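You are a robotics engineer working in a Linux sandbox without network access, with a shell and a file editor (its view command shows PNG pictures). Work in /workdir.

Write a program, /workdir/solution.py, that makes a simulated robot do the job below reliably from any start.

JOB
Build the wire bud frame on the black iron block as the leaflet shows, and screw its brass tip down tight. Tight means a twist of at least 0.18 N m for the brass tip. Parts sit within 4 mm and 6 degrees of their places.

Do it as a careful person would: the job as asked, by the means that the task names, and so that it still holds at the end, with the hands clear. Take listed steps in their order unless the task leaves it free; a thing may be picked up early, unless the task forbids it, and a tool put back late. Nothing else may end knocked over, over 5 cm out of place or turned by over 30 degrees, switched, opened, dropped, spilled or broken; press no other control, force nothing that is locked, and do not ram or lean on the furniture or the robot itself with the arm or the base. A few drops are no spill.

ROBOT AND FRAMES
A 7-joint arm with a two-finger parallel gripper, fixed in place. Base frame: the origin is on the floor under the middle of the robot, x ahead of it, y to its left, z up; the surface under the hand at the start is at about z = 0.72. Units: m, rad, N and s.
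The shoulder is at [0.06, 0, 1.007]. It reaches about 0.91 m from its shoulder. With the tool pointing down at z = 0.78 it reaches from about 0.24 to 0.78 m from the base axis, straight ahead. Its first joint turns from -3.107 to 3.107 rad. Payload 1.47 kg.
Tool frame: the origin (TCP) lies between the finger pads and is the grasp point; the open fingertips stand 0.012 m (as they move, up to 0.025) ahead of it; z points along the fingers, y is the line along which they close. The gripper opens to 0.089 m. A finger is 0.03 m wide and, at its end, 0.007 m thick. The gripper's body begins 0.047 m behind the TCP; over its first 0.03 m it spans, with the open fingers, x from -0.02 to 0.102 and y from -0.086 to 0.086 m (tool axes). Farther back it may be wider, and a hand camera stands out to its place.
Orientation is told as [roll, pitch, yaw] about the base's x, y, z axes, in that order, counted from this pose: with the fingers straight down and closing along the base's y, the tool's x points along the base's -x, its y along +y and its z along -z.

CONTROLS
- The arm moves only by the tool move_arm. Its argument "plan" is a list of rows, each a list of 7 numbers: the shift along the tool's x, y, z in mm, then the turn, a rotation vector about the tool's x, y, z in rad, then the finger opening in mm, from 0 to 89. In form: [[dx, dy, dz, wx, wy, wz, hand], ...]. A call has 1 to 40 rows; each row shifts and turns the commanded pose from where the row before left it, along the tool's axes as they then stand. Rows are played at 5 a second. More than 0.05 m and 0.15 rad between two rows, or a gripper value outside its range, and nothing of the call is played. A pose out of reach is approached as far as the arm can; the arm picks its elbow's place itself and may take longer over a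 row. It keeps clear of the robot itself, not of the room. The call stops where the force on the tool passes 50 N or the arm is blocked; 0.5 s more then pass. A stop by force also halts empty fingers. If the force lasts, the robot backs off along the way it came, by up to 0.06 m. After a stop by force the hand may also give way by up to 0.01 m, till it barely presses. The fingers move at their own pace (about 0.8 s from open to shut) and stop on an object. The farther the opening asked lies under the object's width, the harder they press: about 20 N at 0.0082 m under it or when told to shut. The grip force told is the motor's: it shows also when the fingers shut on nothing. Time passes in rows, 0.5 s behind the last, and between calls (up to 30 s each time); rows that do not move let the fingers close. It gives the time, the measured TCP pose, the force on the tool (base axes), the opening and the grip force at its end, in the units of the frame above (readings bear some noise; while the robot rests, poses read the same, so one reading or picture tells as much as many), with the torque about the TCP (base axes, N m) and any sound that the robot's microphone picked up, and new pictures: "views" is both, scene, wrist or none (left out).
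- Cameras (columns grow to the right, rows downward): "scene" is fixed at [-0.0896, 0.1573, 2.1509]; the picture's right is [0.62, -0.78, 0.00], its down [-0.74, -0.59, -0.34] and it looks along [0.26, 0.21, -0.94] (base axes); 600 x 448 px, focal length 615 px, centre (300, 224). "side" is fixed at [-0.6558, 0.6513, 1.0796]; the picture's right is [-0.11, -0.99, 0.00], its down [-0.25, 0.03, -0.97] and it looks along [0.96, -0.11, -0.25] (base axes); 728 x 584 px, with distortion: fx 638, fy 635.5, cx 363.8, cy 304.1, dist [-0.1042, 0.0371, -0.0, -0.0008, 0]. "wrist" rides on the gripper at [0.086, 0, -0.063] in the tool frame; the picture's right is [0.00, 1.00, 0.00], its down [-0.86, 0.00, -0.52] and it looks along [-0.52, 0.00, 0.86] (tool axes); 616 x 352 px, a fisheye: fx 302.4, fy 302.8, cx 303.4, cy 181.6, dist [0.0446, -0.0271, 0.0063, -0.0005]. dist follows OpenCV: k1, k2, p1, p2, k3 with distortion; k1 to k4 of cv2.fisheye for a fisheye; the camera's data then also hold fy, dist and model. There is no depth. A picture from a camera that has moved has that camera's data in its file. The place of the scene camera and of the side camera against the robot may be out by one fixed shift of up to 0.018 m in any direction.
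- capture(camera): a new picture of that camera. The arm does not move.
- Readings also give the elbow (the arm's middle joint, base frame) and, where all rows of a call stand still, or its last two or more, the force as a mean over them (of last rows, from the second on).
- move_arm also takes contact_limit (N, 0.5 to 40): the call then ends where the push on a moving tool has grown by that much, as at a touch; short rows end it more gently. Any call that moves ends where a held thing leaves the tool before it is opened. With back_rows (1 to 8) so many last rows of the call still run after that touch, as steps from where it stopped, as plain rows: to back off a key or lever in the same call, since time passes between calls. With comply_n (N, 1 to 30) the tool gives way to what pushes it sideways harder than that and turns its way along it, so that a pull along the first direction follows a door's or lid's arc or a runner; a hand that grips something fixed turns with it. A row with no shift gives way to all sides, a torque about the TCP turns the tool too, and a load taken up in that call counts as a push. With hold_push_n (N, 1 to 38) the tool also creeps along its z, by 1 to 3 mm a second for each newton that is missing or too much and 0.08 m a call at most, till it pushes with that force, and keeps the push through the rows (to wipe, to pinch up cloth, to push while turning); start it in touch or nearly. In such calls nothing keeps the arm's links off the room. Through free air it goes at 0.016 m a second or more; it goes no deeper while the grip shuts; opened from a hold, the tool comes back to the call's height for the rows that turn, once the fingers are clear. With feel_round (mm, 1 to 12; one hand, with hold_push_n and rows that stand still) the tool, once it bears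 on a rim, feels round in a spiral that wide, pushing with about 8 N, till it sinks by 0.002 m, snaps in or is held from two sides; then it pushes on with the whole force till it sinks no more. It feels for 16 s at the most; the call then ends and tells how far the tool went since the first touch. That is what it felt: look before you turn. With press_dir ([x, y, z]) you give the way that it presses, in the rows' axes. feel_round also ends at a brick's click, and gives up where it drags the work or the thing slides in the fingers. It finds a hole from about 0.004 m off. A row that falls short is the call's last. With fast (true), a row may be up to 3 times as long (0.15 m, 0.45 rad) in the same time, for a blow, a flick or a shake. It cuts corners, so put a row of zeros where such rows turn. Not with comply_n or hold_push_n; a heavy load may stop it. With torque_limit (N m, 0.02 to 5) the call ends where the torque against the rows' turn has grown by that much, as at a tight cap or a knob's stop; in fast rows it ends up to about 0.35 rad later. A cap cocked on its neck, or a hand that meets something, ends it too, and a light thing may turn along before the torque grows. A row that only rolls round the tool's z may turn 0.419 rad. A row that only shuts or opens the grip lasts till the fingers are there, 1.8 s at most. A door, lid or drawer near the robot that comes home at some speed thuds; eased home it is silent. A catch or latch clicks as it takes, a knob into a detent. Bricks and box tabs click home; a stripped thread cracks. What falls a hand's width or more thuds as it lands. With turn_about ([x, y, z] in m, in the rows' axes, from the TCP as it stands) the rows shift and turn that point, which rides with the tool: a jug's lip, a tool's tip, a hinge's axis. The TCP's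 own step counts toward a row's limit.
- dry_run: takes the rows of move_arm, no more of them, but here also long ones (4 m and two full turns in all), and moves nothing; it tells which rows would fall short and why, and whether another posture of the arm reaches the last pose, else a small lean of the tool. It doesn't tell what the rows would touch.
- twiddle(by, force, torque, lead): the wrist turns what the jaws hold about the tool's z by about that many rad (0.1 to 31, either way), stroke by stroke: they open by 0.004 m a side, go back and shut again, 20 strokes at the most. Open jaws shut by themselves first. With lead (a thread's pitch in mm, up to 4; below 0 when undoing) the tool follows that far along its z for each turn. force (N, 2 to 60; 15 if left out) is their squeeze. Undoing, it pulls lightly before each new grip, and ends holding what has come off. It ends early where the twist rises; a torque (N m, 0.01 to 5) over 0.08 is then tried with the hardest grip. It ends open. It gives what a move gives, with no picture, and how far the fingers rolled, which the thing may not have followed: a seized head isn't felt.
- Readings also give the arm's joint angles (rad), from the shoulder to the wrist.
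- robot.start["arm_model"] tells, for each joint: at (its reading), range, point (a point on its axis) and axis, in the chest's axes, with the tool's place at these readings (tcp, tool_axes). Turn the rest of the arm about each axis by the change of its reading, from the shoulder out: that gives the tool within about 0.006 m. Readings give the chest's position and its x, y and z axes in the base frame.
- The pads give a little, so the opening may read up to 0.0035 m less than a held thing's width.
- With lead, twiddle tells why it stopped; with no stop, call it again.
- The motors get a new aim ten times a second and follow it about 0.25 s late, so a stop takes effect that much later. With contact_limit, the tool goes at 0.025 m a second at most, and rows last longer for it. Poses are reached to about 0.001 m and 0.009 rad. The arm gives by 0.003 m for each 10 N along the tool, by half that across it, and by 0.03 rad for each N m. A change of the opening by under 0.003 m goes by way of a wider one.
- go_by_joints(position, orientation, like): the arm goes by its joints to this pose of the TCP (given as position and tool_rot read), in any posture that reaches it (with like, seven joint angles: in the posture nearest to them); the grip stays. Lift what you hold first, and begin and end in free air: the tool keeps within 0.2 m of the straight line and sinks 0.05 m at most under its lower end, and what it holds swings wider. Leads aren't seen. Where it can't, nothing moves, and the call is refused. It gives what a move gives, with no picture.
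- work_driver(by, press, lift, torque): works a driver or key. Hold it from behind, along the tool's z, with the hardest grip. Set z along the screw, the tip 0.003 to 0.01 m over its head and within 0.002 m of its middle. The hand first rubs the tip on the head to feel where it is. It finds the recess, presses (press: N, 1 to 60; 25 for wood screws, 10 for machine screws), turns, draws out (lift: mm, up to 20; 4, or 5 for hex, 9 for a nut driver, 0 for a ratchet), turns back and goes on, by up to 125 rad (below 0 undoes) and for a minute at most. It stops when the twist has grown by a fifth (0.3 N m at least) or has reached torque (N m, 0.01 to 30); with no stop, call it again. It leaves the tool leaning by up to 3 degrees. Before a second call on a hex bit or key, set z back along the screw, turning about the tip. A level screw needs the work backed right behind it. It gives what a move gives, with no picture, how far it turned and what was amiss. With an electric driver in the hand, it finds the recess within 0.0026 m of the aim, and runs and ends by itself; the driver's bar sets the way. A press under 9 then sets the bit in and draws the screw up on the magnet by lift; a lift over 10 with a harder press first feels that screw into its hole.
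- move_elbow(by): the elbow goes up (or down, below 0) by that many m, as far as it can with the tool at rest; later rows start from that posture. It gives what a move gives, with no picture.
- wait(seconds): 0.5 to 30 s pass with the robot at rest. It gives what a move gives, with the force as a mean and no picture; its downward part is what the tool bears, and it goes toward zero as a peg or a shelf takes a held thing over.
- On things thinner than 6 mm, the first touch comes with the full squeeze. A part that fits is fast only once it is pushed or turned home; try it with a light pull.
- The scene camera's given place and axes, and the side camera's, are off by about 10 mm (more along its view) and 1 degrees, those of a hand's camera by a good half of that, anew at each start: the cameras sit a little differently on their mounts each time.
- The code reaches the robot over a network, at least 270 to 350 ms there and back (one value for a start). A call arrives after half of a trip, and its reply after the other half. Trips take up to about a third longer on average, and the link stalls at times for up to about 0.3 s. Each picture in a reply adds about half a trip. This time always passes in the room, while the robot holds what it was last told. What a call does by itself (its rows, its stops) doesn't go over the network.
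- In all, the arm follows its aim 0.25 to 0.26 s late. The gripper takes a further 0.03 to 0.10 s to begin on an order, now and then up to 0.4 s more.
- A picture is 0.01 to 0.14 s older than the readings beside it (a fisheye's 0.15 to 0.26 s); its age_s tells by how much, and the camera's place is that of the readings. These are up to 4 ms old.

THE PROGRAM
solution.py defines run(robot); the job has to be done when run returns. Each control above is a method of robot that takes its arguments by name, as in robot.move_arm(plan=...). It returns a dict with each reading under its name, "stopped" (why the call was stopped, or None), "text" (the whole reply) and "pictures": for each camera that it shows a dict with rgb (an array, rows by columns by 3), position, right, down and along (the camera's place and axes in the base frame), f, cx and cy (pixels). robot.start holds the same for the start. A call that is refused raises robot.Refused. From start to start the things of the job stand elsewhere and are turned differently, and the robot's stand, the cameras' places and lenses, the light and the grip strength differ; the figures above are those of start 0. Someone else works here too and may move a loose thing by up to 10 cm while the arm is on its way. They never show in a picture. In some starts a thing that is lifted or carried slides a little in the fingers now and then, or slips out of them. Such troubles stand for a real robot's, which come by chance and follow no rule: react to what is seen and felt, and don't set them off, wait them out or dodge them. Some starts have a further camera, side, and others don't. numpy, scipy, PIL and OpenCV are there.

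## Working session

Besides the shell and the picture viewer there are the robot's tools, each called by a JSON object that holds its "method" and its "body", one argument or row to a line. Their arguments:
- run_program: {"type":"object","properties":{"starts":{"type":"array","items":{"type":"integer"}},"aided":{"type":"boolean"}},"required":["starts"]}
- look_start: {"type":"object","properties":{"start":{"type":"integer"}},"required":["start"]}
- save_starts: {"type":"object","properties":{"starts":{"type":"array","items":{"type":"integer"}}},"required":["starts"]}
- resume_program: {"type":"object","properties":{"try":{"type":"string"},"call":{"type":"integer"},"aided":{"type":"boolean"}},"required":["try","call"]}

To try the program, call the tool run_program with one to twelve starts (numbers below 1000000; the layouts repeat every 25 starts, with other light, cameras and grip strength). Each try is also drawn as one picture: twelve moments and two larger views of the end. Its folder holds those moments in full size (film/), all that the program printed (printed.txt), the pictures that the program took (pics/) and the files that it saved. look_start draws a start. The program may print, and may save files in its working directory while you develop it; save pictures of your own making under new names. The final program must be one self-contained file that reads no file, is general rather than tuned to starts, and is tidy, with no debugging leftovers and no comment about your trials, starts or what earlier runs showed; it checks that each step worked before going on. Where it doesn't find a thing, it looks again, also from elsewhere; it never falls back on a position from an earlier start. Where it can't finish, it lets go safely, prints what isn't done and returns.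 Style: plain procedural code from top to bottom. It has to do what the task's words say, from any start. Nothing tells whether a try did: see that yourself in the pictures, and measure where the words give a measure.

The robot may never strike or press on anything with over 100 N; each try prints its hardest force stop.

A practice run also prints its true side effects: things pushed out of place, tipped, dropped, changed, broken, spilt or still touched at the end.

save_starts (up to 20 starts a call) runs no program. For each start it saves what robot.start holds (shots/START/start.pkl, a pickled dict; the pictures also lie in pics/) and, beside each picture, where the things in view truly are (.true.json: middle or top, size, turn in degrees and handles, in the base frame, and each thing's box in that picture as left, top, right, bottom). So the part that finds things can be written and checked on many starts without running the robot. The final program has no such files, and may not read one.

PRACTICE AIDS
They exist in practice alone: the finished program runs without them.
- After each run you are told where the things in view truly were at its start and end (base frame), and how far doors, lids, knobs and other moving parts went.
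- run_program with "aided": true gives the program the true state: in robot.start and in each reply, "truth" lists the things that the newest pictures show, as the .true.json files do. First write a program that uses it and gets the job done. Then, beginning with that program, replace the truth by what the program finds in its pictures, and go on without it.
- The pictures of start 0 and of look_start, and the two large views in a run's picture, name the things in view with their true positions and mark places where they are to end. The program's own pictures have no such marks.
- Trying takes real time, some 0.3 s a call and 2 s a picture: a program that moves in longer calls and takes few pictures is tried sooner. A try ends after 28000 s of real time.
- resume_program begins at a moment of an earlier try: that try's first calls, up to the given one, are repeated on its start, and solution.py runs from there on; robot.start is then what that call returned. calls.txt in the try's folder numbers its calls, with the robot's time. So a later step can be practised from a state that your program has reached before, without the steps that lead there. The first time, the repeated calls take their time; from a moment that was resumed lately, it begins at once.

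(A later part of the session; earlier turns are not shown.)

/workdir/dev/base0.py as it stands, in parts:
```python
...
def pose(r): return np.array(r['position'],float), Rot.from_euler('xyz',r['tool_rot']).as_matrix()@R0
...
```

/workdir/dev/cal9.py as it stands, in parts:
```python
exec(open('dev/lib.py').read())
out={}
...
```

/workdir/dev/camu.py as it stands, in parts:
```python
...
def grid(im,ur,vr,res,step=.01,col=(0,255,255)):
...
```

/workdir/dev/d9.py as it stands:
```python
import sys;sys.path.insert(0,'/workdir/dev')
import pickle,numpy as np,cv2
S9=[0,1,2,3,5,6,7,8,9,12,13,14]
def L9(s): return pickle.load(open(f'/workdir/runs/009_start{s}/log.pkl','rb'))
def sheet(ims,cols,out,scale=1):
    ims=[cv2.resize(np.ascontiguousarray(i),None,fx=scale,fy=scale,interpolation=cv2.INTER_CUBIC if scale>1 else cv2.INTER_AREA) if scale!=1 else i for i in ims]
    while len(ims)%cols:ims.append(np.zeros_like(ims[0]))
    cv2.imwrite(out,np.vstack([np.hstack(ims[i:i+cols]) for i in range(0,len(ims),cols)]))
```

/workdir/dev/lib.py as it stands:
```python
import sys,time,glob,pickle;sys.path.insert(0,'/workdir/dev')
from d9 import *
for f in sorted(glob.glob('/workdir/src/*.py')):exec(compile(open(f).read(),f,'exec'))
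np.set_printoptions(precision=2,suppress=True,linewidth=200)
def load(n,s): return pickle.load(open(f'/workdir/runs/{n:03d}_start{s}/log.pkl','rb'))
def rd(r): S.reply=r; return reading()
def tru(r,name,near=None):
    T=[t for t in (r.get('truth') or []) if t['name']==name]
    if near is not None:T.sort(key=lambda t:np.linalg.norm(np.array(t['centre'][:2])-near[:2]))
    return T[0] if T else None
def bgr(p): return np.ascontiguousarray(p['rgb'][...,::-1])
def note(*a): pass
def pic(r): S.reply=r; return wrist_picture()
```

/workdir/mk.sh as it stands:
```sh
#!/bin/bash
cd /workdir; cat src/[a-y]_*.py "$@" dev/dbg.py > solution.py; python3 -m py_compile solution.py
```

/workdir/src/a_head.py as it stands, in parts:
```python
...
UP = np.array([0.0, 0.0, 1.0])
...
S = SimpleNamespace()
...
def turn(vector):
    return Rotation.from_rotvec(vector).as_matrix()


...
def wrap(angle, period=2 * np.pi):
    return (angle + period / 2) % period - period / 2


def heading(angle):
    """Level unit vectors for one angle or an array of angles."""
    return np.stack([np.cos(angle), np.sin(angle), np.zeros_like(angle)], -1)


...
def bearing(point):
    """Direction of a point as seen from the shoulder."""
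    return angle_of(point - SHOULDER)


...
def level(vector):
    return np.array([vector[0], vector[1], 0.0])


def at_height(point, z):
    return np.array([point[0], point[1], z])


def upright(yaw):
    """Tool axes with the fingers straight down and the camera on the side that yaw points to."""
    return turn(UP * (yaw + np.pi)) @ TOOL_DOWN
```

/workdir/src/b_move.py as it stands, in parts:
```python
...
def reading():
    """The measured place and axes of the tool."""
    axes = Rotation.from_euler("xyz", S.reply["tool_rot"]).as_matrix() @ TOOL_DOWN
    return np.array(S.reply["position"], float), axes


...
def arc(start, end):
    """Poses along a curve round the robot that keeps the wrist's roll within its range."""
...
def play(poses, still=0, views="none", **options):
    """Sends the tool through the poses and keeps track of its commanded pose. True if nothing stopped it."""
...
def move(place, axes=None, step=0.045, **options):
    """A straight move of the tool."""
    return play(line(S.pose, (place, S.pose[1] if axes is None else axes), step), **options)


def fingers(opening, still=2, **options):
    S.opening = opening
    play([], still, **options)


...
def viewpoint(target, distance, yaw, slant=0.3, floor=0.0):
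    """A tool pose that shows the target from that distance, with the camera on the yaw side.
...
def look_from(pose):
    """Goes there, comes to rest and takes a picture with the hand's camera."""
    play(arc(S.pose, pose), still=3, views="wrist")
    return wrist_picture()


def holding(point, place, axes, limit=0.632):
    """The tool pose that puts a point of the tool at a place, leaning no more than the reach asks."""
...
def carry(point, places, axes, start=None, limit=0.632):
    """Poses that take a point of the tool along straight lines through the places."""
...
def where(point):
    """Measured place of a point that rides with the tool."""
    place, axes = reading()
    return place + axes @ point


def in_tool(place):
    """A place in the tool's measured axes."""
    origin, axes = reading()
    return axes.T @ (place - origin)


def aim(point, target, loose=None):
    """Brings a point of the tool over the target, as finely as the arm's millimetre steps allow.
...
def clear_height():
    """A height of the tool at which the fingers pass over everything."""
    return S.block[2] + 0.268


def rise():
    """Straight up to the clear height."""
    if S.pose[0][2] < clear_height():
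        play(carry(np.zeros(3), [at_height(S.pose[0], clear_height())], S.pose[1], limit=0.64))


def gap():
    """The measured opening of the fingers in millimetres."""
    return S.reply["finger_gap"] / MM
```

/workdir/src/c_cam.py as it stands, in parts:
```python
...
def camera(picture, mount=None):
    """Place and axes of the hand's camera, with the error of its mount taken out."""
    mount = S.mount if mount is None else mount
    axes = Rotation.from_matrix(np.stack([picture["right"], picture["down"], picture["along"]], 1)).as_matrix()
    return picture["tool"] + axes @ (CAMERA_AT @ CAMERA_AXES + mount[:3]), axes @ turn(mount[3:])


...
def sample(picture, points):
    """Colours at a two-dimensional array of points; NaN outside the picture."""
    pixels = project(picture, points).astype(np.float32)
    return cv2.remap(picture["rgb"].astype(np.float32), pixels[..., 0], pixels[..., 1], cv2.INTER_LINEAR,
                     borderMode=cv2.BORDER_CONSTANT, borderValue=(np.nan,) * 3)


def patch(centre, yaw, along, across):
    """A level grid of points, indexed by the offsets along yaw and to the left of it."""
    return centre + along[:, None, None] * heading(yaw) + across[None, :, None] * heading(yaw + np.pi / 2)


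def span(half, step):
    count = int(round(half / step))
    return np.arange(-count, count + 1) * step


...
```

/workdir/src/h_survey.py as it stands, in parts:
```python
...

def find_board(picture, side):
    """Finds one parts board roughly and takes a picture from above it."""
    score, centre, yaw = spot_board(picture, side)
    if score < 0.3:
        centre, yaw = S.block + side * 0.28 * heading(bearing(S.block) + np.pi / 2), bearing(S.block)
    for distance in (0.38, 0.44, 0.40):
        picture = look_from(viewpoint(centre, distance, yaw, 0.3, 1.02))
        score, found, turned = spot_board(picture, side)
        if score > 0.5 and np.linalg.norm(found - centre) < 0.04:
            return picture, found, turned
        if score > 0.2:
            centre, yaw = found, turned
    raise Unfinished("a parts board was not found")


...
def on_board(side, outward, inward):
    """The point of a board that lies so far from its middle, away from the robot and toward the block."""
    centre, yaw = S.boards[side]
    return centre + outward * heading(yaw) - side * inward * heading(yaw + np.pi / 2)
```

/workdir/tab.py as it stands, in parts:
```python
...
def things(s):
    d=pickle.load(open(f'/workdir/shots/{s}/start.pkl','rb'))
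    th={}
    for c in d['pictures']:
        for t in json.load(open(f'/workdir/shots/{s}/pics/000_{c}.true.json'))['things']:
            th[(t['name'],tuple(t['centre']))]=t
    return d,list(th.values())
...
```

View /workdir/start0/pics/000_side.png

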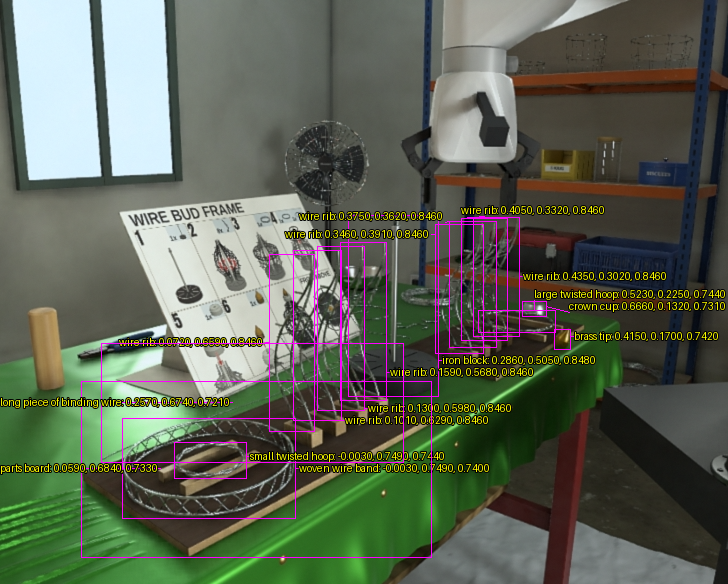

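```bash
cd /workdir && ls -t v | head -70; cat runs/012_start1/notes.txt | head -40; python3 -c "
import pickle
L=pickle.load(open('runs/012_start1/log.pkl','rb'))
print(len(L)); 
for t in L[-1]['truth']: print(t)
"
```

```text
a.png
s0.png
b.png
[11|40] mount 50 0.163 [ 2.31 -2.41 -2.26 -3.05  9.18  2.56] [463.08 337.18 749.8 ] -9.010
[11|40] board 1 [246.66 563.01 728.8 ] 44.088 83
[11|40] board -1 [686.19 119.69 728.8 ] 43.079 97
[12|50] look [ 0.43 -1.22  0.  ] 1.109
[17|64] probe 0 0 slid 0.154 miss [0.73 0.25] depth 22.966 2.800
[20|70] look [ 1.81 -1.68  0.  ] 1.112
[25|83] probe 0 0 slid 0.030 miss [-0.15 -0.05] depth 24.235 2.900
[28|89] look [ 0.77 -1.92  0.  ] 1.104
[32|102] probe 0 0 slid 0.242 miss [-0.52 -0.3 ] depth 23.514 3.100
[35|109] look [ 1.43 -1.65  0.  ] 1.119
[42|126] probe 0 0 slid -0.054 miss [-1.11  0.21] depth 23.400 2.700
[45|132] look [ 0.65 -2.05  0.  ] 1.069
[50|148] probe 0 0 slid -0.080 miss [-0.69  0.04] depth 23.300 2.800
[53|156] look [ 0.98 -1.5   0.  ] 1.120
[57|170] probe 0 0 slid 0.102 miss [-0.17  0.19] depth 23.721 2.600
[60|177] look [ 0.89 -1.93  0.  ] 1.110
[65|195] probe 0 0 slid -0.124 miss [-0.25  0.16] depth 24.162 3.000
[68|204] look [ 0.65 -1.87  0.  ] 1.086
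[74|222] probe 0 0 slid 0.204 miss [0.08 0.1 ] depth 22.212 3.000
77
{'name': 'iron block', 'centre': [0.463, 0.337, 0.848], 'size': [0.14, 0.14, 0.257], 'yaw': -54.0, 'tilt': 0, 'foot_top_z': [0.72, 0.977]}
{'name': 'wire rib', 'centre': [0.472, 0.391, 0.843], 'size': [0.087, 0.003, 0.234], 'yaw': 81.0, 'tilt': 0, 'foot_top_z': [0.726, 0.96]}
{'name': 'wire rib', 'centre': [0.43, 0.382, 0.843], 'size': [0.087, 0.003, 0.234], 'yaw': 126.0, 'tilt': 0, 'foot_top_z': [0.726, 0.96]}
{'name': 'wire rib', 'centre': [0.409, 0.346, 0.843], 'size': [0.087, 0.003, 0.234], 'yaw': 171.0, 'tilt': 0, 'foot_top_z': [0.726, 0.96]}
{'name': 'wire rib', 'centre': [0.418, 0.305, 0.843], 'size': [0.087, 0.003, 0.234], 'yaw': -144.0, 'tilt': 0, 'foot_top_z': [0.726, 0.96]}
{'name': 'wire rib', 'centre': [0.508, 0.37, 0.843], 'size': [0.087, 0.003, 0.234], 'yaw': 36.0, 'tilt': 0, 'foot_top_z': [0.726, 0.96]}
{'name': 'wire rib', 'centre': [0.517, 0.328, 0.843], 'size': [0.087, 0.003, 0.234], 'yaw': -9.0, 'tilt': 0, 'foot_top_z': [0.726, 0.96]}
{'name': 'wire rib', 'centre': [0.496, 0.293, 0.843], 'size': [0.087, 0.003, 0.234], 'yaw': -54.0, 'tilt': 0, 'foot_top_z': [0.726, 0.96]}
{'name': 'wire rib', 'centre': [0.452, 0.283, 0.843], 'size': [0.087, 0.003, 0.234], 'yaw': -99.0, 'tilt': 1, 'foot_top_z': [0.726, 0.96]}
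{'name': 'woven wire band', 'centre': [0.184, 0.627, 0.74], 'size': [0.184, 0.184, 0.023], 'yaw': -46.0, 'tilt': 0, 'foot_top_z': [0.728, 0.752]}
{'name': 'large twisted hoop', 'centre': [0.741, 0.061, 0.744], 'size': [0.151, 0.151, 0.007], 'yaw': -47.0, 'tilt': 0, 'foot_top_z': [0.74, 0.747]}
{'name': 'small twisted hoop', 'centre': [0.184, 0.627, 0.744], 'size': [0.079, 0.079, 0.007], 'yaw': -46.0, 'tilt': 0, 'foot_top_z': [0.74, 0.747]}
{'name': 'crown cup', 'centre': [0.734, 0.068, 0.74], 'size': [0.05, 0.05, 0.022], 'yaw': -47.0, 'tilt': 0, 'foot_top_z': [0.729, 0.751]}
{'name': 'brass tip', 'centre': [0.751, 0.338, 0.738], 'size': [0.026, 0.026, 0.036], 'yaw': -162.0, 'tilt': 0, 'foot_top_z': [0.72, 0.756]}
{'name': 'leaflet', 'centre': [0.613, 0.593, 0.853], 'size': [0.42, 0.193, 0.265], 'yaw': -50.0, 'tilt': 0, 'foot_top_z': [0.72, 0.985]}
{'name': 'long piece of binding wire', 'centre': [0.469, 0.533, 0.721], 'corners': [[0.26, 0.741, 0.721], [0.26, 0.741, 0.721], [0.673, 0.319, 0.721], [0.673, 0.319, 0.721]], 'top_z': 0.721}
```

```bash
cd /workdir && ls runs | head -20; for d in runs/00[1-8]*; do echo $d $(ls $d/pics | grep -c png); done; ls pics | head
```

```text
003_start4
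004_start4
005_start4
006_start4
007_start4
008_start4
009_start0
009_start1
009_start12
009_start13
009_start14
009_start2
009_start3
009_start5
009_start6
009_start7
009_start8
009_start9
010_start1
010_start13
runs/003_start4 17
runs/004_start4 11
runs/005_start4 27
runs/006_start4 7
runs/007_start4 21
runs/008_start4 5
```

```bash
cd /workdir && cat > /tmp/a.py <<'E'
import cv2,glob,numpy as np
fs=sorted(glob.glob('runs/004_start4/pics/*.png'))+sorted(glob.glob('runs/003_start4/pics/*.png'))
ims=[]
for f in fs:
    i=cv2.resize(cv2.imread(f),(246,140));cv2.putText(i,f[5:8]+f[-14:-4],(2,12),0,.4,(0,255,255));ims.append(i)
while len(ims)%6:ims.append(ims[0]*0)
cv2.imwrite('v/a.png',np.vstack([np.hstack(ims[i:i+6]) for i in range(0,len(ims),6)]))
E
python3 /tmp/a.py
```

```text
(no output)
```

View /workdir/v/a.png

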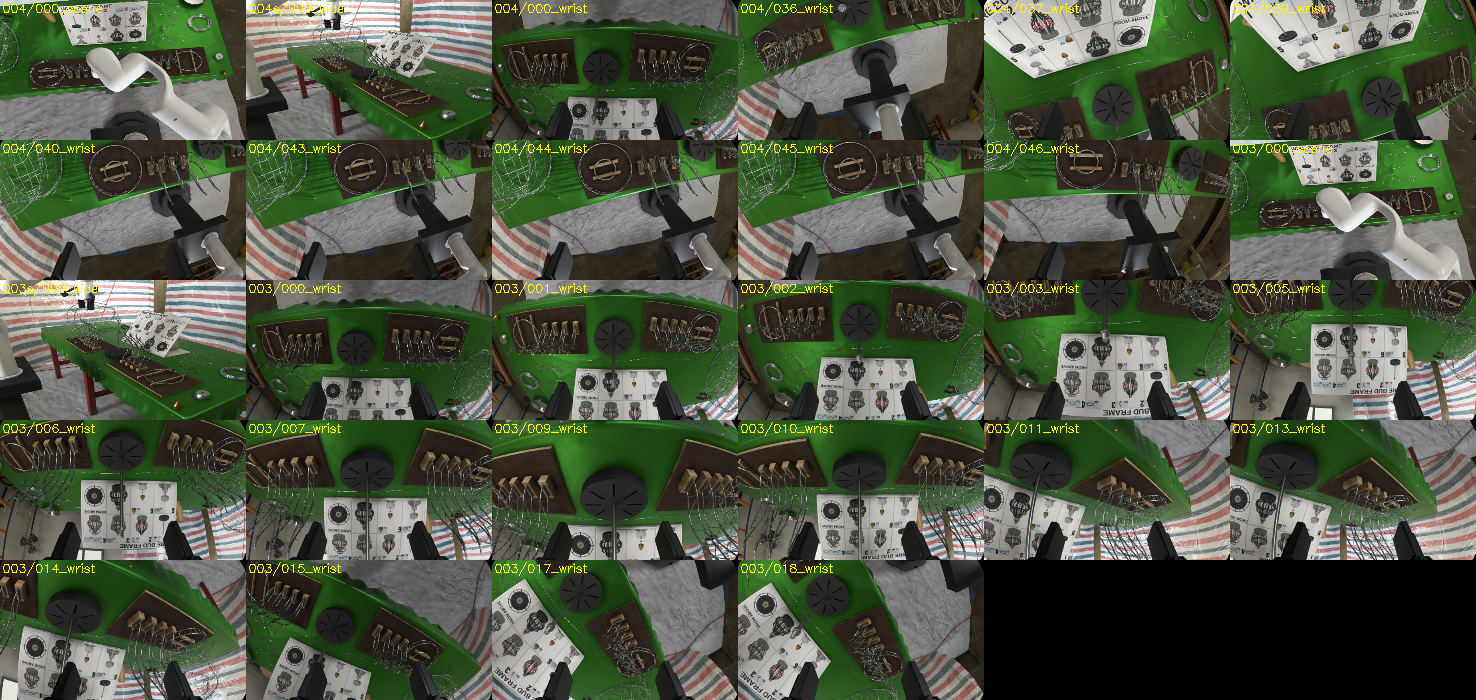

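```bash
cd /workdir && cat > /tmp/a.py <<'E'
import cv2,glob,numpy as np
a=cv2.imread('runs/003_start4/pics/003_wrist.png')[110:352,170:470][::-1,::-1]
cv2.imwrite('v/a.png',cv2.resize(a,None,fx=4,fy=4,interpolation=cv2.INTER_CUBIC))
E
python3 /tmp/a.py
```

```text
(no output)
```

View /workdir/v/a.png

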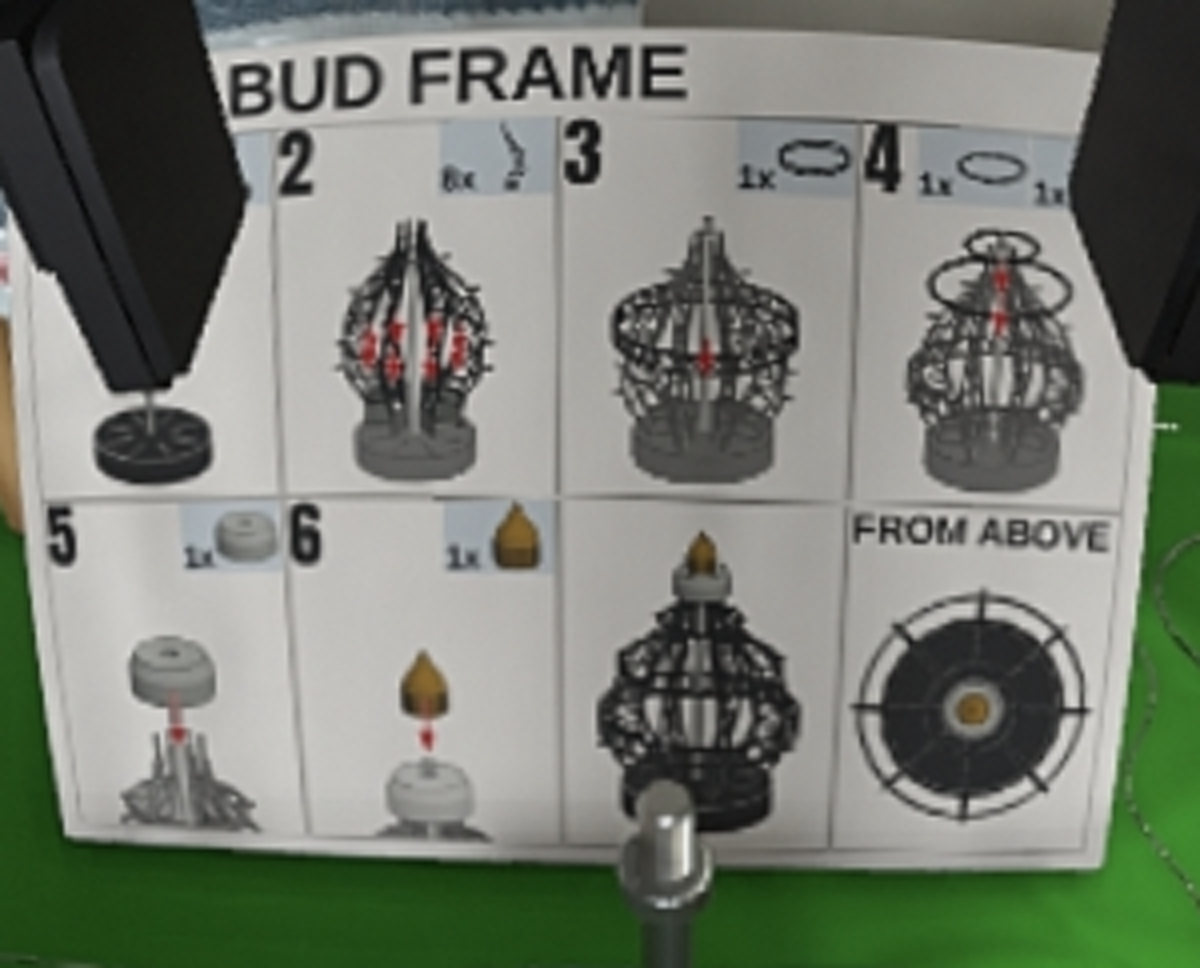

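```bash
cd /workdir && tail -3 runs/012_start1/calls.txt | cut -c1-200; head -3 runs/012_start1/calls.txt | cut -c1-200; python3 tab.py | head -25 | cut -c1-200; cat > /tmp/a.py <<'E'
exec(open('dev/lib.py').read())
from camu import grid
ims=[]
for s in (1,3):
  L=load(12,s); st=L[-1]['state']; vars(S).update(st)
  for side,inw in ((1,-.09),(-1,-.08)):
    c=on_board(side,0,inw); yaw=S.boards[side][1]
    best=None
    for r in L[:11]:
        if r['pictures'] and 'find_board' in r['stack']:
            p=pic(r); d=np.linalg.norm(level(camera(p)[0]-c))
            if best is None or d<best[0]: best=(d,p)
    P=patch(at_height(c,.741),yaw,span(.11,.0005)[::-1],span(.11,.0005)[::-1])
    im=np.nan_to_num(sample(best[1],P))[...,::-1].astype(np.uint8)
    ims.append(grid(im,(-.11,.11),(-.11,.11),.0005))
sheet(ims,2,'v/a.png',1.3)
E
python3 /tmp/a.py
```

```text
75 223.0 s move_arm
76 224.7 s move_arm
77 229.7 s move_arm
1 1.5 s move_arm
2 5.4 s go_by_joints
3 7.0 s move_arm
 0 a45 nr8 side blk r0.55 (0.52,0.20) y-3 | band -0.032,0.377 r0.75 | LH -0.030,-0.366 r0.51 | cup 0.005,-0.532 r0.62 z0.731 t0 | tip -0.146,-0.328 r0.39 z0.742 t24
 1 a45 nr8 side blk r0.53 (0.52,-0.05) y-9 | band 0.008,0.402 r0.64 | LH 0.001,-0.392 r0.68 | cup 0.001,-0.382 r0.68 z0.74 t0 | tip 0.204,-0.203 r0.77 z0.738 t0
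 2 a0 nr8 side blk r0.60 (0.60,-0.03) y7 | band -0.028,0.374 r0.67 | LH -0.029,-0.372 r0.70 | cup -0.137,-0.571 r0.76 z0.731 t0 | tip -0.080,-0.500 r0.74 z0.742 t24
 3 a45 nr8 side blk r0.51 (0.49,0.15) y-3 | band 0.056,0.387 r0.77 | LH 0.039,-0.370 r0.57 | cup 0.150,-0.146 r0.64 z0.738 t13 | tip 0.117,-0.541 r0.72 z0.738 t0
 4 a-0 nr8 side blk r0.53 (0.53,0.02) y0 | band -0.026,0.392 r0.65 | LH -0.027,-0.372 r0.62 | cup -0.014,-0.548 r0.74 z0.731 t0 | tip -0.134,-0.553 r0.67 z0.738 t0
 5 a0 nr8 side blk r0.57 (0.57,0.02) y-1 | band 0.029,0.378 r0.72 | LH 0.044,-0.381 r0.71 | cup 0.137,-0.141 r0.72 z0.74 t0 | tip -0.042,-0.157 r0.55 z0.747 t0
 6 a45 nr8 side blk r0.61 (0.61,-0.04) y13 | band -0.032,0.385 r0.67 | LH -0.034,-0.397 r0.72 | cup -0.137,-0.061 r0.48 z0.731 t0 | tip 0.091,-0.211 r0.74 z0.733 t89
 7 a0 nr8 side blk r0.60 (0.60,-0.03) y-6 | band -0.027,0.381 r0.67 | LH -0.027,-0.379 r0.70 | cup -0.057,-0.557 r0.80 z0.731 t0 | tip -0.065,-0.482 r0.74 z0.747 t0
 8 a45 nr8 side blk r0.63 (0.63,-0.08) y-2 | band -0.049,0.375 r0.65 | LH -0.042,-0.387 r0.75 | cup -0.138,-0.107 r0.53 z0.736 t12 | tip -0.088,-0.542 r0.82 z0.738 t0
 9 a45 nr8 side blk r0.58 (0.57,0.10) y7 | band -0.001,0.404 r0.76 | LH 0.016,-0.368 r0.64 | cup -0.106,-0.284 r0.50 z0.735 t13 | tip -0.112,-0.359 r0.53 z0.738 t0
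10 a-0 nr8 side blk r0.51 (0.51,0.02) y-16 | band 0.013,0.386 r0.66 | LH 0.007,-0.402 r0.65 | cup -0.002,-0.528 r0.72 z0.736 t13 | tip -0.067,-0.198 r0.48 z0.747 t0
11 a45 nr8 side blk r0.54 (0.53,0.06) y7 | band 0.004,0.383 r0.70 | LH 0.004,-0.377 r0.62 | cup -0.057,-0.518 r0.66 z0.731 t0 | tip 0.139,-0.235 r0.70 z0.738 t0
12 a45 nr8 side blk r0.59 (0.57,-0.15) y-8 | band -0.039,0.414 r0.59 | LH -0.037,-0.366 r0.75 | cup -0.160,-0.161 r0.52 z0.735 t13 | tip -0.070,-0.544 r0.86 z0.738 t0
13 a0 nr8 side blk r0.64 (0.64,-0.01) y0 | band -0.040,0.414 r0.72 | LH -0.019,-0.355 r0.72 | cup 0.074,-0.209 r0.74 z0.74 t0 | tip -0.134,-0.347 r0.61 z0.738 t0
14 a-0 nr8 side blk r0.48 (0.47,-0.09) y-17 | band -0.005,0.395 r0.56 | LH -0.005,-0.373 r0.66 | cup -0.068,-0.543 r0.75 z0.731 t0 | tip 0.073,-0.578 r0.86 z0.738 t0
15 a-45 nr8 side blk r0.59 (0.59,0.02) y3 | band -0.015,0.391 r0.70 | LH 0.007,-0.362 r0.69 | cup 0.082,-0.170 r0.69 z0.74 t0 | tip -0.017,-0.542 r0.77 z0.738 t0
16 a45 nr8 side blk r0.62 (0.62,0.02) y3 | band -0.029,0.383 r0.71 | LH -0.037,-0.393 r0.69 | cup 0.078,-0.175 r0.71 z0.737 t15 | tip -0.058,-0.585 r0.80 z0.738 t0
17 a0 nr8 side blk r0.53 (0.53,0.03) y-3 | band -0.027,0.379 r0.65 | LH -0.009,-0.394 r0.64 | cup -0.082,-0.519 r0.67 z0.736 t14 | tip 0.081,-0.216 r0.64 z0.747 t0
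18 a45 nr8 side blk r0.56 (0.54,0.15) y-6 | band -0.006,0.409 r0.78 | LH -0.008,-0.366 r0.58 | cup 0.021,-0.523 r0.68 z0.731 t0 | tip -0.141,-0.287 r0.43 z0.738 t0
19 a0 nr8 side blk r0.61 (0.61,0.06) y-7 | band -0.053,0.405 r0.72 | LH -0.037,-0.373 r0.65 | cup 0.074,-0.140 r0.68 z0.737 t16 | tip -0.166,-0.305 r0.50 z0.738 t0
20 a45 nr8 side blk r0.55 (0.55,-0.00) y5 | band -0.028,0.414 r0.66 | LH -0.014,-0.365 r0.65 | cup 0.016,-0.541 r0.79 z0.731 t0 | tip -0.107,-0.518 r0.68 z0.738 t0
21 a0 nr8 side blk r0.51 (0.50,-0.07) y0 | band -0.033,0.370 r0.56 | LH -0.033,-0.398 r0.66 | cup -0.137,-0.118 r0.41 z0.736 t12 | tip -0.167,-0.395 r0.57 z0.738 t0
22 a-0 nr8 side blk r0.54 (0.51,0.16) y-2 | band -0.037,0.389 r0.73 | LH -0.055,-0.370 r0.50 | cup -0.079,-0.545 r0.58 z0.731 t0 | tip 0.039,-0.177 r0.55 z0.747 t0
23 a45 nr8 side blk r0.53 (0.52,0.12) y-3 | band -0.035,0.390 r0.70 | LH -0.030,-0.388 r0.56 | cup 0.086,-0.268 r0.62 z0.737 t14 | tip -0.151,-0.447 r0.49 z0.738 t0
24 a0 nr8 side blk r0.61 (0.61,-0.09) y0 | band -0.058,0.395 r0.63 | LH -0.051,-0.398 r0.74 | cup 0.054,-0.137 r0.70 z0.738 t16 | tip -0.125,-0.266 r0.60 z0.747 t0
```

View /workdir/v/a.png

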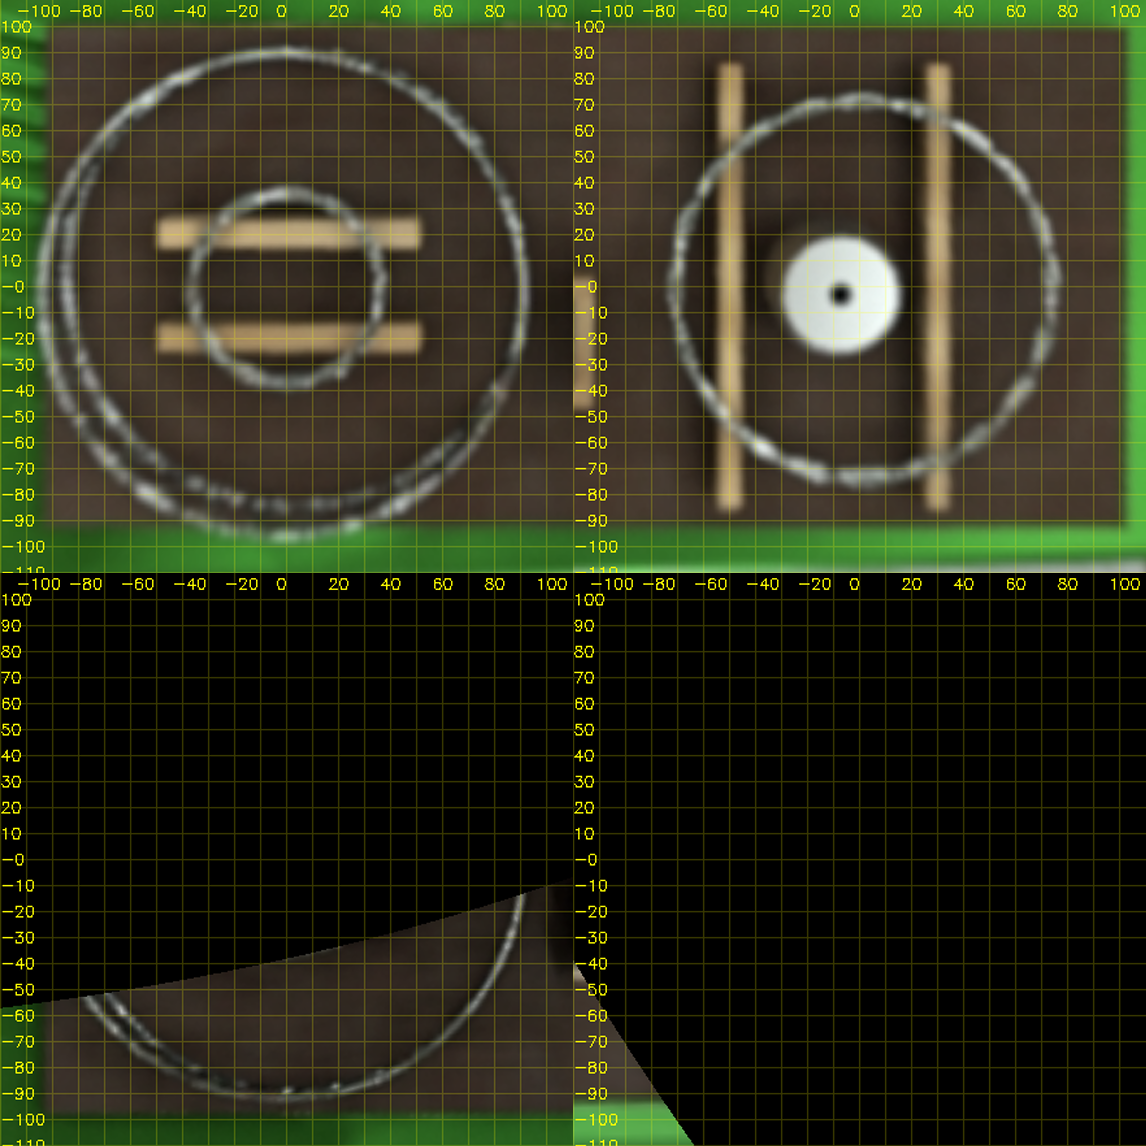

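```bash
cd /workdir && cat > dev/mkres.py <<'E'
# usage: mkres.py devfile run:start:logindex ...
import sys,pickle,base64,subprocess,zlib
out=[]
for a in sys.argv[2:]:
    n,s,i=map(int,a.split(':'))
    L=pickle.load(open(f'/workdir/runs/{n:03d}_start{s}/log.pkl','rb'))
    r=L[i]
    st=L[i+1]['state'] if 0<=i<len(L)-1 else r['state']
    st={k:v for k,v in st.items() if k not in('views','pictures')}
    d=pickle.load(open(f'/workdir/shots/{s}/start.pkl','rb')) if s<40 else {}
    out.append((r['position'],r['time_s'],st,{k:d[k] for k in('arm_model','chest position') if k in d}))
    ncalls=len(open(f'/workdir/runs/{n:03d}_start{s}/calls.txt').read().splitlines())
    print(f'{n:03d}_start{s} call',ncalls-len(L)+(i%len(L))+1)
b=base64.b64encode(zlib.compress(pickle.dumps(out))).decode()
open('/workdir/dev/_res.py','w').write(f'''
def restore(robot):
    import pickle,base64,zlib
    o=pickle.loads(zlib.decompress(base64.b64decode("{b}")))
    p,t,st,ex=min(o,key=lambda e:np.linalg.norm(np.array(e[0])-robot.start["position"]))
    vars(S).update(st)
    for k,v in ex.items(): robot.start.setdefault(k,v)
    S.robot,S.reply=robot,robot.start
    S.pose=reading()
def T(name):
    return next((t for t in S.reply.get('truth') or [] if t['name']==name),None)
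def tn(tag,*names):
    S.tag=tag
    note(tag,np.array(S.reply['position'])*1000,'gap',gap(),'F',np.array(S.reply['wrist_force']),S.reply['stopped'],*[(np.round((np.array(T(n)['centre'])-at_height(S.block,0))*1000,1),T(n)['tilt']) if T(n) else None for n in names])
''')
subprocess.run(['/workdir/mk.sh','dev/_res.py',sys.argv[1]])
E
cat > dev/x3.py <<'E'
def between_ribs(want):
    return want + wrap(S.yaw + np.pi/8 - want, np.pi/4)
def rim(name, centre, R, ahead, seat, lean):
    way = bearing(centre)
    def axes_for(way): return turn(heading(way-np.pi/2)*lean) @ upright(way+np.pi/2)
    axes = axes_for(way)
    grip = centre - R*heading(way)
    pad = np.array([0,0,ahead])
    rise()
    S.opening = 24.
    play(arc(S.pose, holding(pad, grip+UP*.26, axes)), still=3, views='wrist'); tn('over',name)
    play(carry(pad,[grip+UP*.08],axes,limit=.642), still=3, views='wrist'); tn('near',name)
    play(carry(pad,[grip+UP*.02],axes,limit=.642))
    play(carry(pad,[grip],axes,limit=.642),contact_limit=4.)
    fingers(0.,3,views='wrist'); tn('closed',name)
    mid = in_tool(centre)
    move(S.pose[0]+UP*.03,step=.01,still=3,views='wrist'); tn('lifted',name)
    w2 = between_ribs(bearing(S.block))
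    poses = carry(mid,[at_height(centre-.05*heading(way),1.0)],axes)
    poses += arc(poses[-1], holding(mid, at_height(S.block,1.0), axes_for(w2)))
    play(poses,still=3,views='wrist'); tn('above',name); note('want',(where(mid)-at_height(S.block,0))*1000)
    play(carry(mid,[at_height(S.block,seat+.04)],axes_for(w2)),still=3,views='wrist'); tn('low',name)
    aim(mid,S.block)
    for k in range(4):
        ok=move(S.pose[0]-UP*.01,contact_limit=2.,still=2,views='wrist'); tn('down',name); note('want',(where(mid)-at_height(S.block,0))*1000)
        if not ok: break
    fingers(16.,3,views='wrist'); tn('open',name)
    move(S.pose[0]+UP*.03-heading(w2)*.03*np.tan(lean),step=.01)
    move(at_height(S.pose[0]-heading(w2)*.03,clear_height()),still=2,views='wrist'); tn('up',name)
def run(robot):
    restore(robot)
    c = on_board(1,0,-.09)
    rim('woven wire band', at_height(c,.740), .0905, .024, .814, 0.)
    rim('large twisted hoop', at_height(on_board(-1,0,-.08),.7435), .0725, .015, .8705, .25)
    name='small twisted hoop'
    centre=at_height(c,.7435); yaw=S.boards[1][1]+np.radians(68)
    pad=np.array([0,0,.007]); lean=.5
    def ax(yaw): return turn(heading(yaw-np.pi/2)*lean)@upright(yaw)
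    axes=ax(yaw)
    S.opening=89.
    play(arc(S.pose, holding(pad, centre+UP*.26, axes)), still=3, views='wrist'); tn('over',name)
    play(carry(pad,[centre+UP*.06],axes,limit=.642), still=3, views='wrist'); tn('near',name)
    play(carry(pad,[centre+UP*.02],axes,limit=.642))
    play(carry(pad,[centre],axes,limit=.642),contact_limit=4.); tn('at',name)
    fingers(66.,3,views='wrist'); tn('closed',name)
    mid=in_tool(centre)
    move(S.pose[0]+UP*.03,step=.01,still=3,views='wrist'); tn('lifted',name)
    w2=between_ribs(bearing(S.block))
    poses = carry(mid,[at_height(centre-.05*heading(bearing(centre)),1.01)],axes)
    poses += arc(poses[-1], holding(mid, at_height(S.block,1.01), ax(w2)))
    play(poses,still=3,views='wrist'); tn('above',name)
    play(carry(mid,[at_height(S.block,.956)],ax(w2)),still=3,views='wrist'); tn('low',name)
    aim(mid,S.block)
    for k in range(4):
        ok=move(S.pose[0]-UP*.01,contact_limit=2.,still=2,views='wrist'); tn('down',name); note('want',(where(mid)-at_height(S.block,0))*1000)
        if not ok: break
    fingers(89.,3,views='wrist'); tn('open',name)
    rise()
    look_from(viewpoint(S.block+UP*.12, .3, bearing(S.block), .3, 1.05)); tn('end',name,'woven wire band','large twisted hoop')
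E
python3 dev/mkres.py dev/x3.py 12:1:-1 12:3:-1
```

```text
012_start1 call 77
012_start3 call 87
```

{"method": "resume_program", "body": {
  "try": "012_start1",
  "call": 77,
  "aided": true
}}

```text
start 1: the program ran to its end; ended at 327 s after 47 calls; force stops 0; side effects: none; picture: runs/013_start1/film.png
truly, at the start (base frame, m): iron block middle [0.463, 0.337, 0.848], turned -54.0 degrees; wire rib middle [0.348, 0.447, 0.846], turned 44.0 degrees; wire rib middle [0.319, 0.477, 0.846], turned 44.0 degrees; wire rib middle [0.29, 0.507, 0.846], turned 44.0 degrees; wire rib middle [0.261, 0.537, 0.846], turned 44.0 degrees; wire rib middle [0.57, 0.233, 0.846], turned 43.0 degrees; wire rib middle [0.599, 0.202, 0.846], turned 43.0 degrees; wire rib middle [0.627, 0.171, 0.846], turned 43.0 degrees; wire rib middle [0.656, 0.14, 0.846], turned 43.0 degrees; woven wire band middle [0.184, 0.627, 0.74], turned -46.0 degrees; large twisted hoop middle [0.741, 0.061, 0.744], turned -47.0 degrees; small twisted hoop middle [0.184, 0.627, 0.744], turned -46.0 degrees; crown cup middle [0.734, 0.068, 0.74], turned -47.0 degrees; brass tip middle [0.751, 0.338, 0.738], turned -162.0 degrees; long piece of binding wire middle [0.469, 0.533, 0.721]; parts board middle [0.687, 0.119, 0.733], turned -47.0 degrees
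truly, at the end (base frame, m): iron block middle [0.463, 0.337, 0.848], turned -54.0 degrees; wire rib middle [0.471, 0.391, 0.843], turned 81.0 degrees; wire rib middle [0.431, 0.382, 0.843], turned 126.0 degrees; wire rib middle [0.408, 0.345, 0.843], turned 171.0 degrees; wire rib middle [0.417, 0.307, 0.843], turned -144.0 degrees; wire rib middle [0.507, 0.37, 0.843], turned 36.0 degrees; wire rib middle [0.517, 0.329, 0.843], turned -9.0 degrees; wire rib middle [0.494, 0.291, 0.843], turned -54.0 degrees; wire rib middle [0.456, 0.283, 0.843], turned -99.0 degrees; woven wire band middle [0.461, 0.337, 0.813], turned -65.0 degrees; large twisted hoop middle [0.744, 0.061, 0.744], turned -47.0 degrees; small twisted hoop middle [0.463, 0.337, 0.916], turned -99.0 degrees; crown cup middle [0.734, 0.068, 0.74], turned -47.0 degrees; brass tip middle [0.751, 0.338, 0.738], turned -162.0 degrees; leaflet middle [0.613, 0.593, 0.853], turned -50.0 degrees; long piece of binding wire middle [0.469, 0.533, 0.721]
truly, parts that move: long hooked wire end middle turns from 0 (shut) to 178 (open) degrees: 0 at the start, 0 to 0 on the way, 0 at the end
```

```bash
cd /workdir && cat runs/013_start1/notes.txt | sed 's/array//g; s/  */ /g'
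```

```text
[1|227] over [ 165.2 538.1 1022.8] gap 24.000 F [-0.1 -0.3 0.2] None (([-279.1, 289.8, 740. ]), 0)
[2|230] near [166.2 537.9 842.7] gap 24.000 F [-0.2 -0.2 -0.8] None (([-279.1, 289.8, 740. ]), 0)
[5|235] closed [165.6 537.7 762.9] gap 4.100 F [0.7 0.5 1.3] None (([-281.1, 288.8, 740. ]), 0)
[6|237] lifted [165.9 537.6 792.7] gap 4.100 F [-0.1 -0.5 -0.4] None (([-281.1, 288.8, 769. ]), 1)
[7|242] above [ 414.1 258.5 1021.3] gap 4.100 F [ 1. 0.1 -1. ] None (([ -3.1, -2.2, 997. ]), 1)
[7|242] want [ -0.19 -0.89 998.4 ]
[8|244] low [414.6 257.4 877. ] gap 4.100 F [ 0.3 -0.4 -0.6] None (([ -2.1, -3.2, 853. ]), 1)
[10|248] down [414.7 259.9 866.9] gap 4.100 F [-0.9 -0.4 -0.3] None (([-2.10e+00, -2.00e-01, 8.42e+02]), 1)
[10|248] want [ 0.41 0.51 844. ]
[11|249] down [414.8 260.4 856.9] gap 4.100 F [ 0.4 0. -0.1] None (([-2.10e+00, -2.00e-01, 8.33e+02]), 1)
[11|249] want [ 0.35 1.09 833.91]
[12|251] down [414.3 260.3 847.2] gap 4.100 F [ 0.2 -0.3 -1.2] None (([-2.10e+00, -2.00e-01, 8.23e+02]), 1)
[12|251] want [ 0. 0.89 824.21]
[13|253] down [414.5 260.2 837.3] gap 4.100 F [-0.3 0. -1. ] None (([-2.10e+00, -2.00e-01, 8.14e+02]), 0)
[13|253] want [ 0.07 0.93 814.49]
[14|255] open [414.6 260.1 837.4] gap 15.800 F [ 0. -0.6 0. ] None (([-2.10e+00, -2.00e-01, 8.13e+02]), 0)
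[16|259] up [ 398.2 234.3 1016.9] gap 15.800 F [ 0.2 -0.8 -0.1] None (([-2.10e+00, -2.00e-01, 8.13e+02]), 0)
[17|262] over [ 666.2 53.7 1018.6] gap 24.000 F [-0.1 0.2 0.5] None (([ 277.9, -276.2, 744. ]), 0)
[18|265] near [666.7 54.1 837.9] gap 24.000 F [ 0.5 0.4 -0.5] None (([ 277.9, -276.2, 744. ]), 0)
[21|270] closed [665.9 54.3 769.7] gap 0.000 F [ 0.5 -0.1 0.1] None (([ 280.9, -276.2, 744. ]), 0)
[22|272] lifted [665.7 54.4 799.1] gap 0.000 F [-0.7 0. -0.8] None (([ 280.9, -276.2, 744. ]), 0)
[23|276] above [ 424.8 272.9 1024.7] gap 0.000 F [0.1 0.3 0. ] None (([ 280.9, -276.2, 744. ]), 0)
[23|276] want [ 0.92 -0.25 997.97]
[24|279] low [424.8 272.5 935.6] gap 0.000 F [ 0.6 -0.3 -0.4] None (([ 280.9, -276.2, 744. ]), 0)
[26|282] down [423.7 273.4 925.7] gap 0.000 F [ 1. -0.3 -0.2] None (([ 280.9, -276.2, 744. ]), 0)
[26|282] want [ -0.05 0.17 898.97]
[27|284] down [423.4 273. 915.4] gap 0.000 F [ 0.7 0.2 -0.4] None (([ 280.9, -276.2, 744. ]), 0)
[27|284] want [ -0.35 -0.23 888.67]
[28|285] down [423.6 273.2 906. ] gap 0.000 F [ 1.1 0.3 -0.3] None (([ 280.9, -276.2, 744. ]), 0)
[28|285] want [ -0.15 -0.03 879.27]
[29|287] down [423.8 273.3 896. ] gap 0.000 F [-1. 0.9 0.3] None (([ 280.9, -276.2, 744. ]), 0)
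[29|287] want [ 0.05 0.07 869.27]
[30|289] open [423.8 273.3 896.2] gap 16.100 F [-0.3 0.4 0.6] None (([ 280.9, -276.2, 744. ]), 0)
[32|293] up [ 403.5 240.9 1016. ] gap 16.100 F [-0.2 0.4 0. ] None (([ 280.9, -276.2, 744. ]), 0)
[33|297] over [ 184.8 622.2 1007.9] gap 88.800 F [ 0.6 -0.1 -0.2] None (([-279.1, 289.8, 744. ]), 0)
[34|300] near [185.6 622.5 807.7] gap 88.800 F [ 0.8 -0.3 0.8] None (([-279.1, 289.8, 744. ]), 0)
[36|303] at [185.4 622.2 747.2] gap 88.800 F [-0.1 -0.5 -0.4] None (([-279.1, 289.8, 743. ]), 0)
[37|304] closed [184.9 622.7 751. ] gap 77.000 F [-1.5 -2.2 7.5] None (([-280.1, 289.8, 744. ]), 0)
[38|307] lifted [185.4 623.1 777.1] gap 77.000 F [-0.8 -1. 0.3] None (([-279.1, 289.8, 770. ]), 0)
[39|312] above [ 460.1 333. 1015.7] gap 77.000 F [-0.2 0.1 -0.2] None (([-1.100e+00, -2.000e-01, 1.008e+03]), 0)
[40|314] low [459.8 333.4 961.8] gap 77.000 F [ 0.5 0.2 -0.5] None (([-1.10e+00, -2.00e-01, 9.54e+02]), 0)
[41|316] down [459.7 332.5 952.4] gap 77.000 F [ 0.5 -1.1 -0.6] None (([-1.10e+00, -2.00e-01, 9.45e+02]), 0)
[41|316] want [ 0.1 -1.09 944.88]
[42|318] down [460.2 332.7 942.4] gap 77.000 F [ 0.3 -0.2 -1.9] None (([-1.00e-01, -2.00e-01, 9.35e+02]), 0)
[42|318] want [ 0.62 -0.9 934.88]
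[43|319] down [459.7 332.7 932.4] gap 77.000 F [ 1.3 -0.6 1.6] None (([-1.10e+00, -2.00e-01, 9.25e+02]), 0)
[43|319] want [ 0.12 -0.9 924.88]
[44|321] down [460.8 332.7 923.6] gap 77.000 F [ 0.9 -0.4 0.8] stopped in row 3: the force on the tool changed by as much as was asked; the commanded pose now lies on the row's line, as far along as the tool got (([-1.00e-01, -2.00e-01, 9.16e+02]), 0)
[44|321] want [ 1.2 -0.89 916.08]
[45|323] open [460.9 332.8 923.6] gap 88.800 F [0.7 0.5 0.3] None (([-1.00e-01, -2.00e-01, 9.16e+02]), 0)
[47|327] end [ 466.5 339.2 1093.7] gap 88.800 F [0.2 0.8 0. ] None (([-1.00e-01, -2.00e-01, 9.16e+02]), 0) (([-2.10e+00, -2.00e-01, 8.13e+02]), 0) (([ 280.9, -276.2, 744. ]), 0)
```

```bash
cd /workdir && cat > /tmp/a.py <<'E'
exec(open('dev/lib.py').read())
L=load(13,1)
sheet([bgr(L[i-1]['pictures']['wrist']) for i in (1,2,6,7,8,13,18,34,38,39,44,47)],3,'v/a.png',.8)
E
python3 /tmp/a.py
```

```text
(no output)
```

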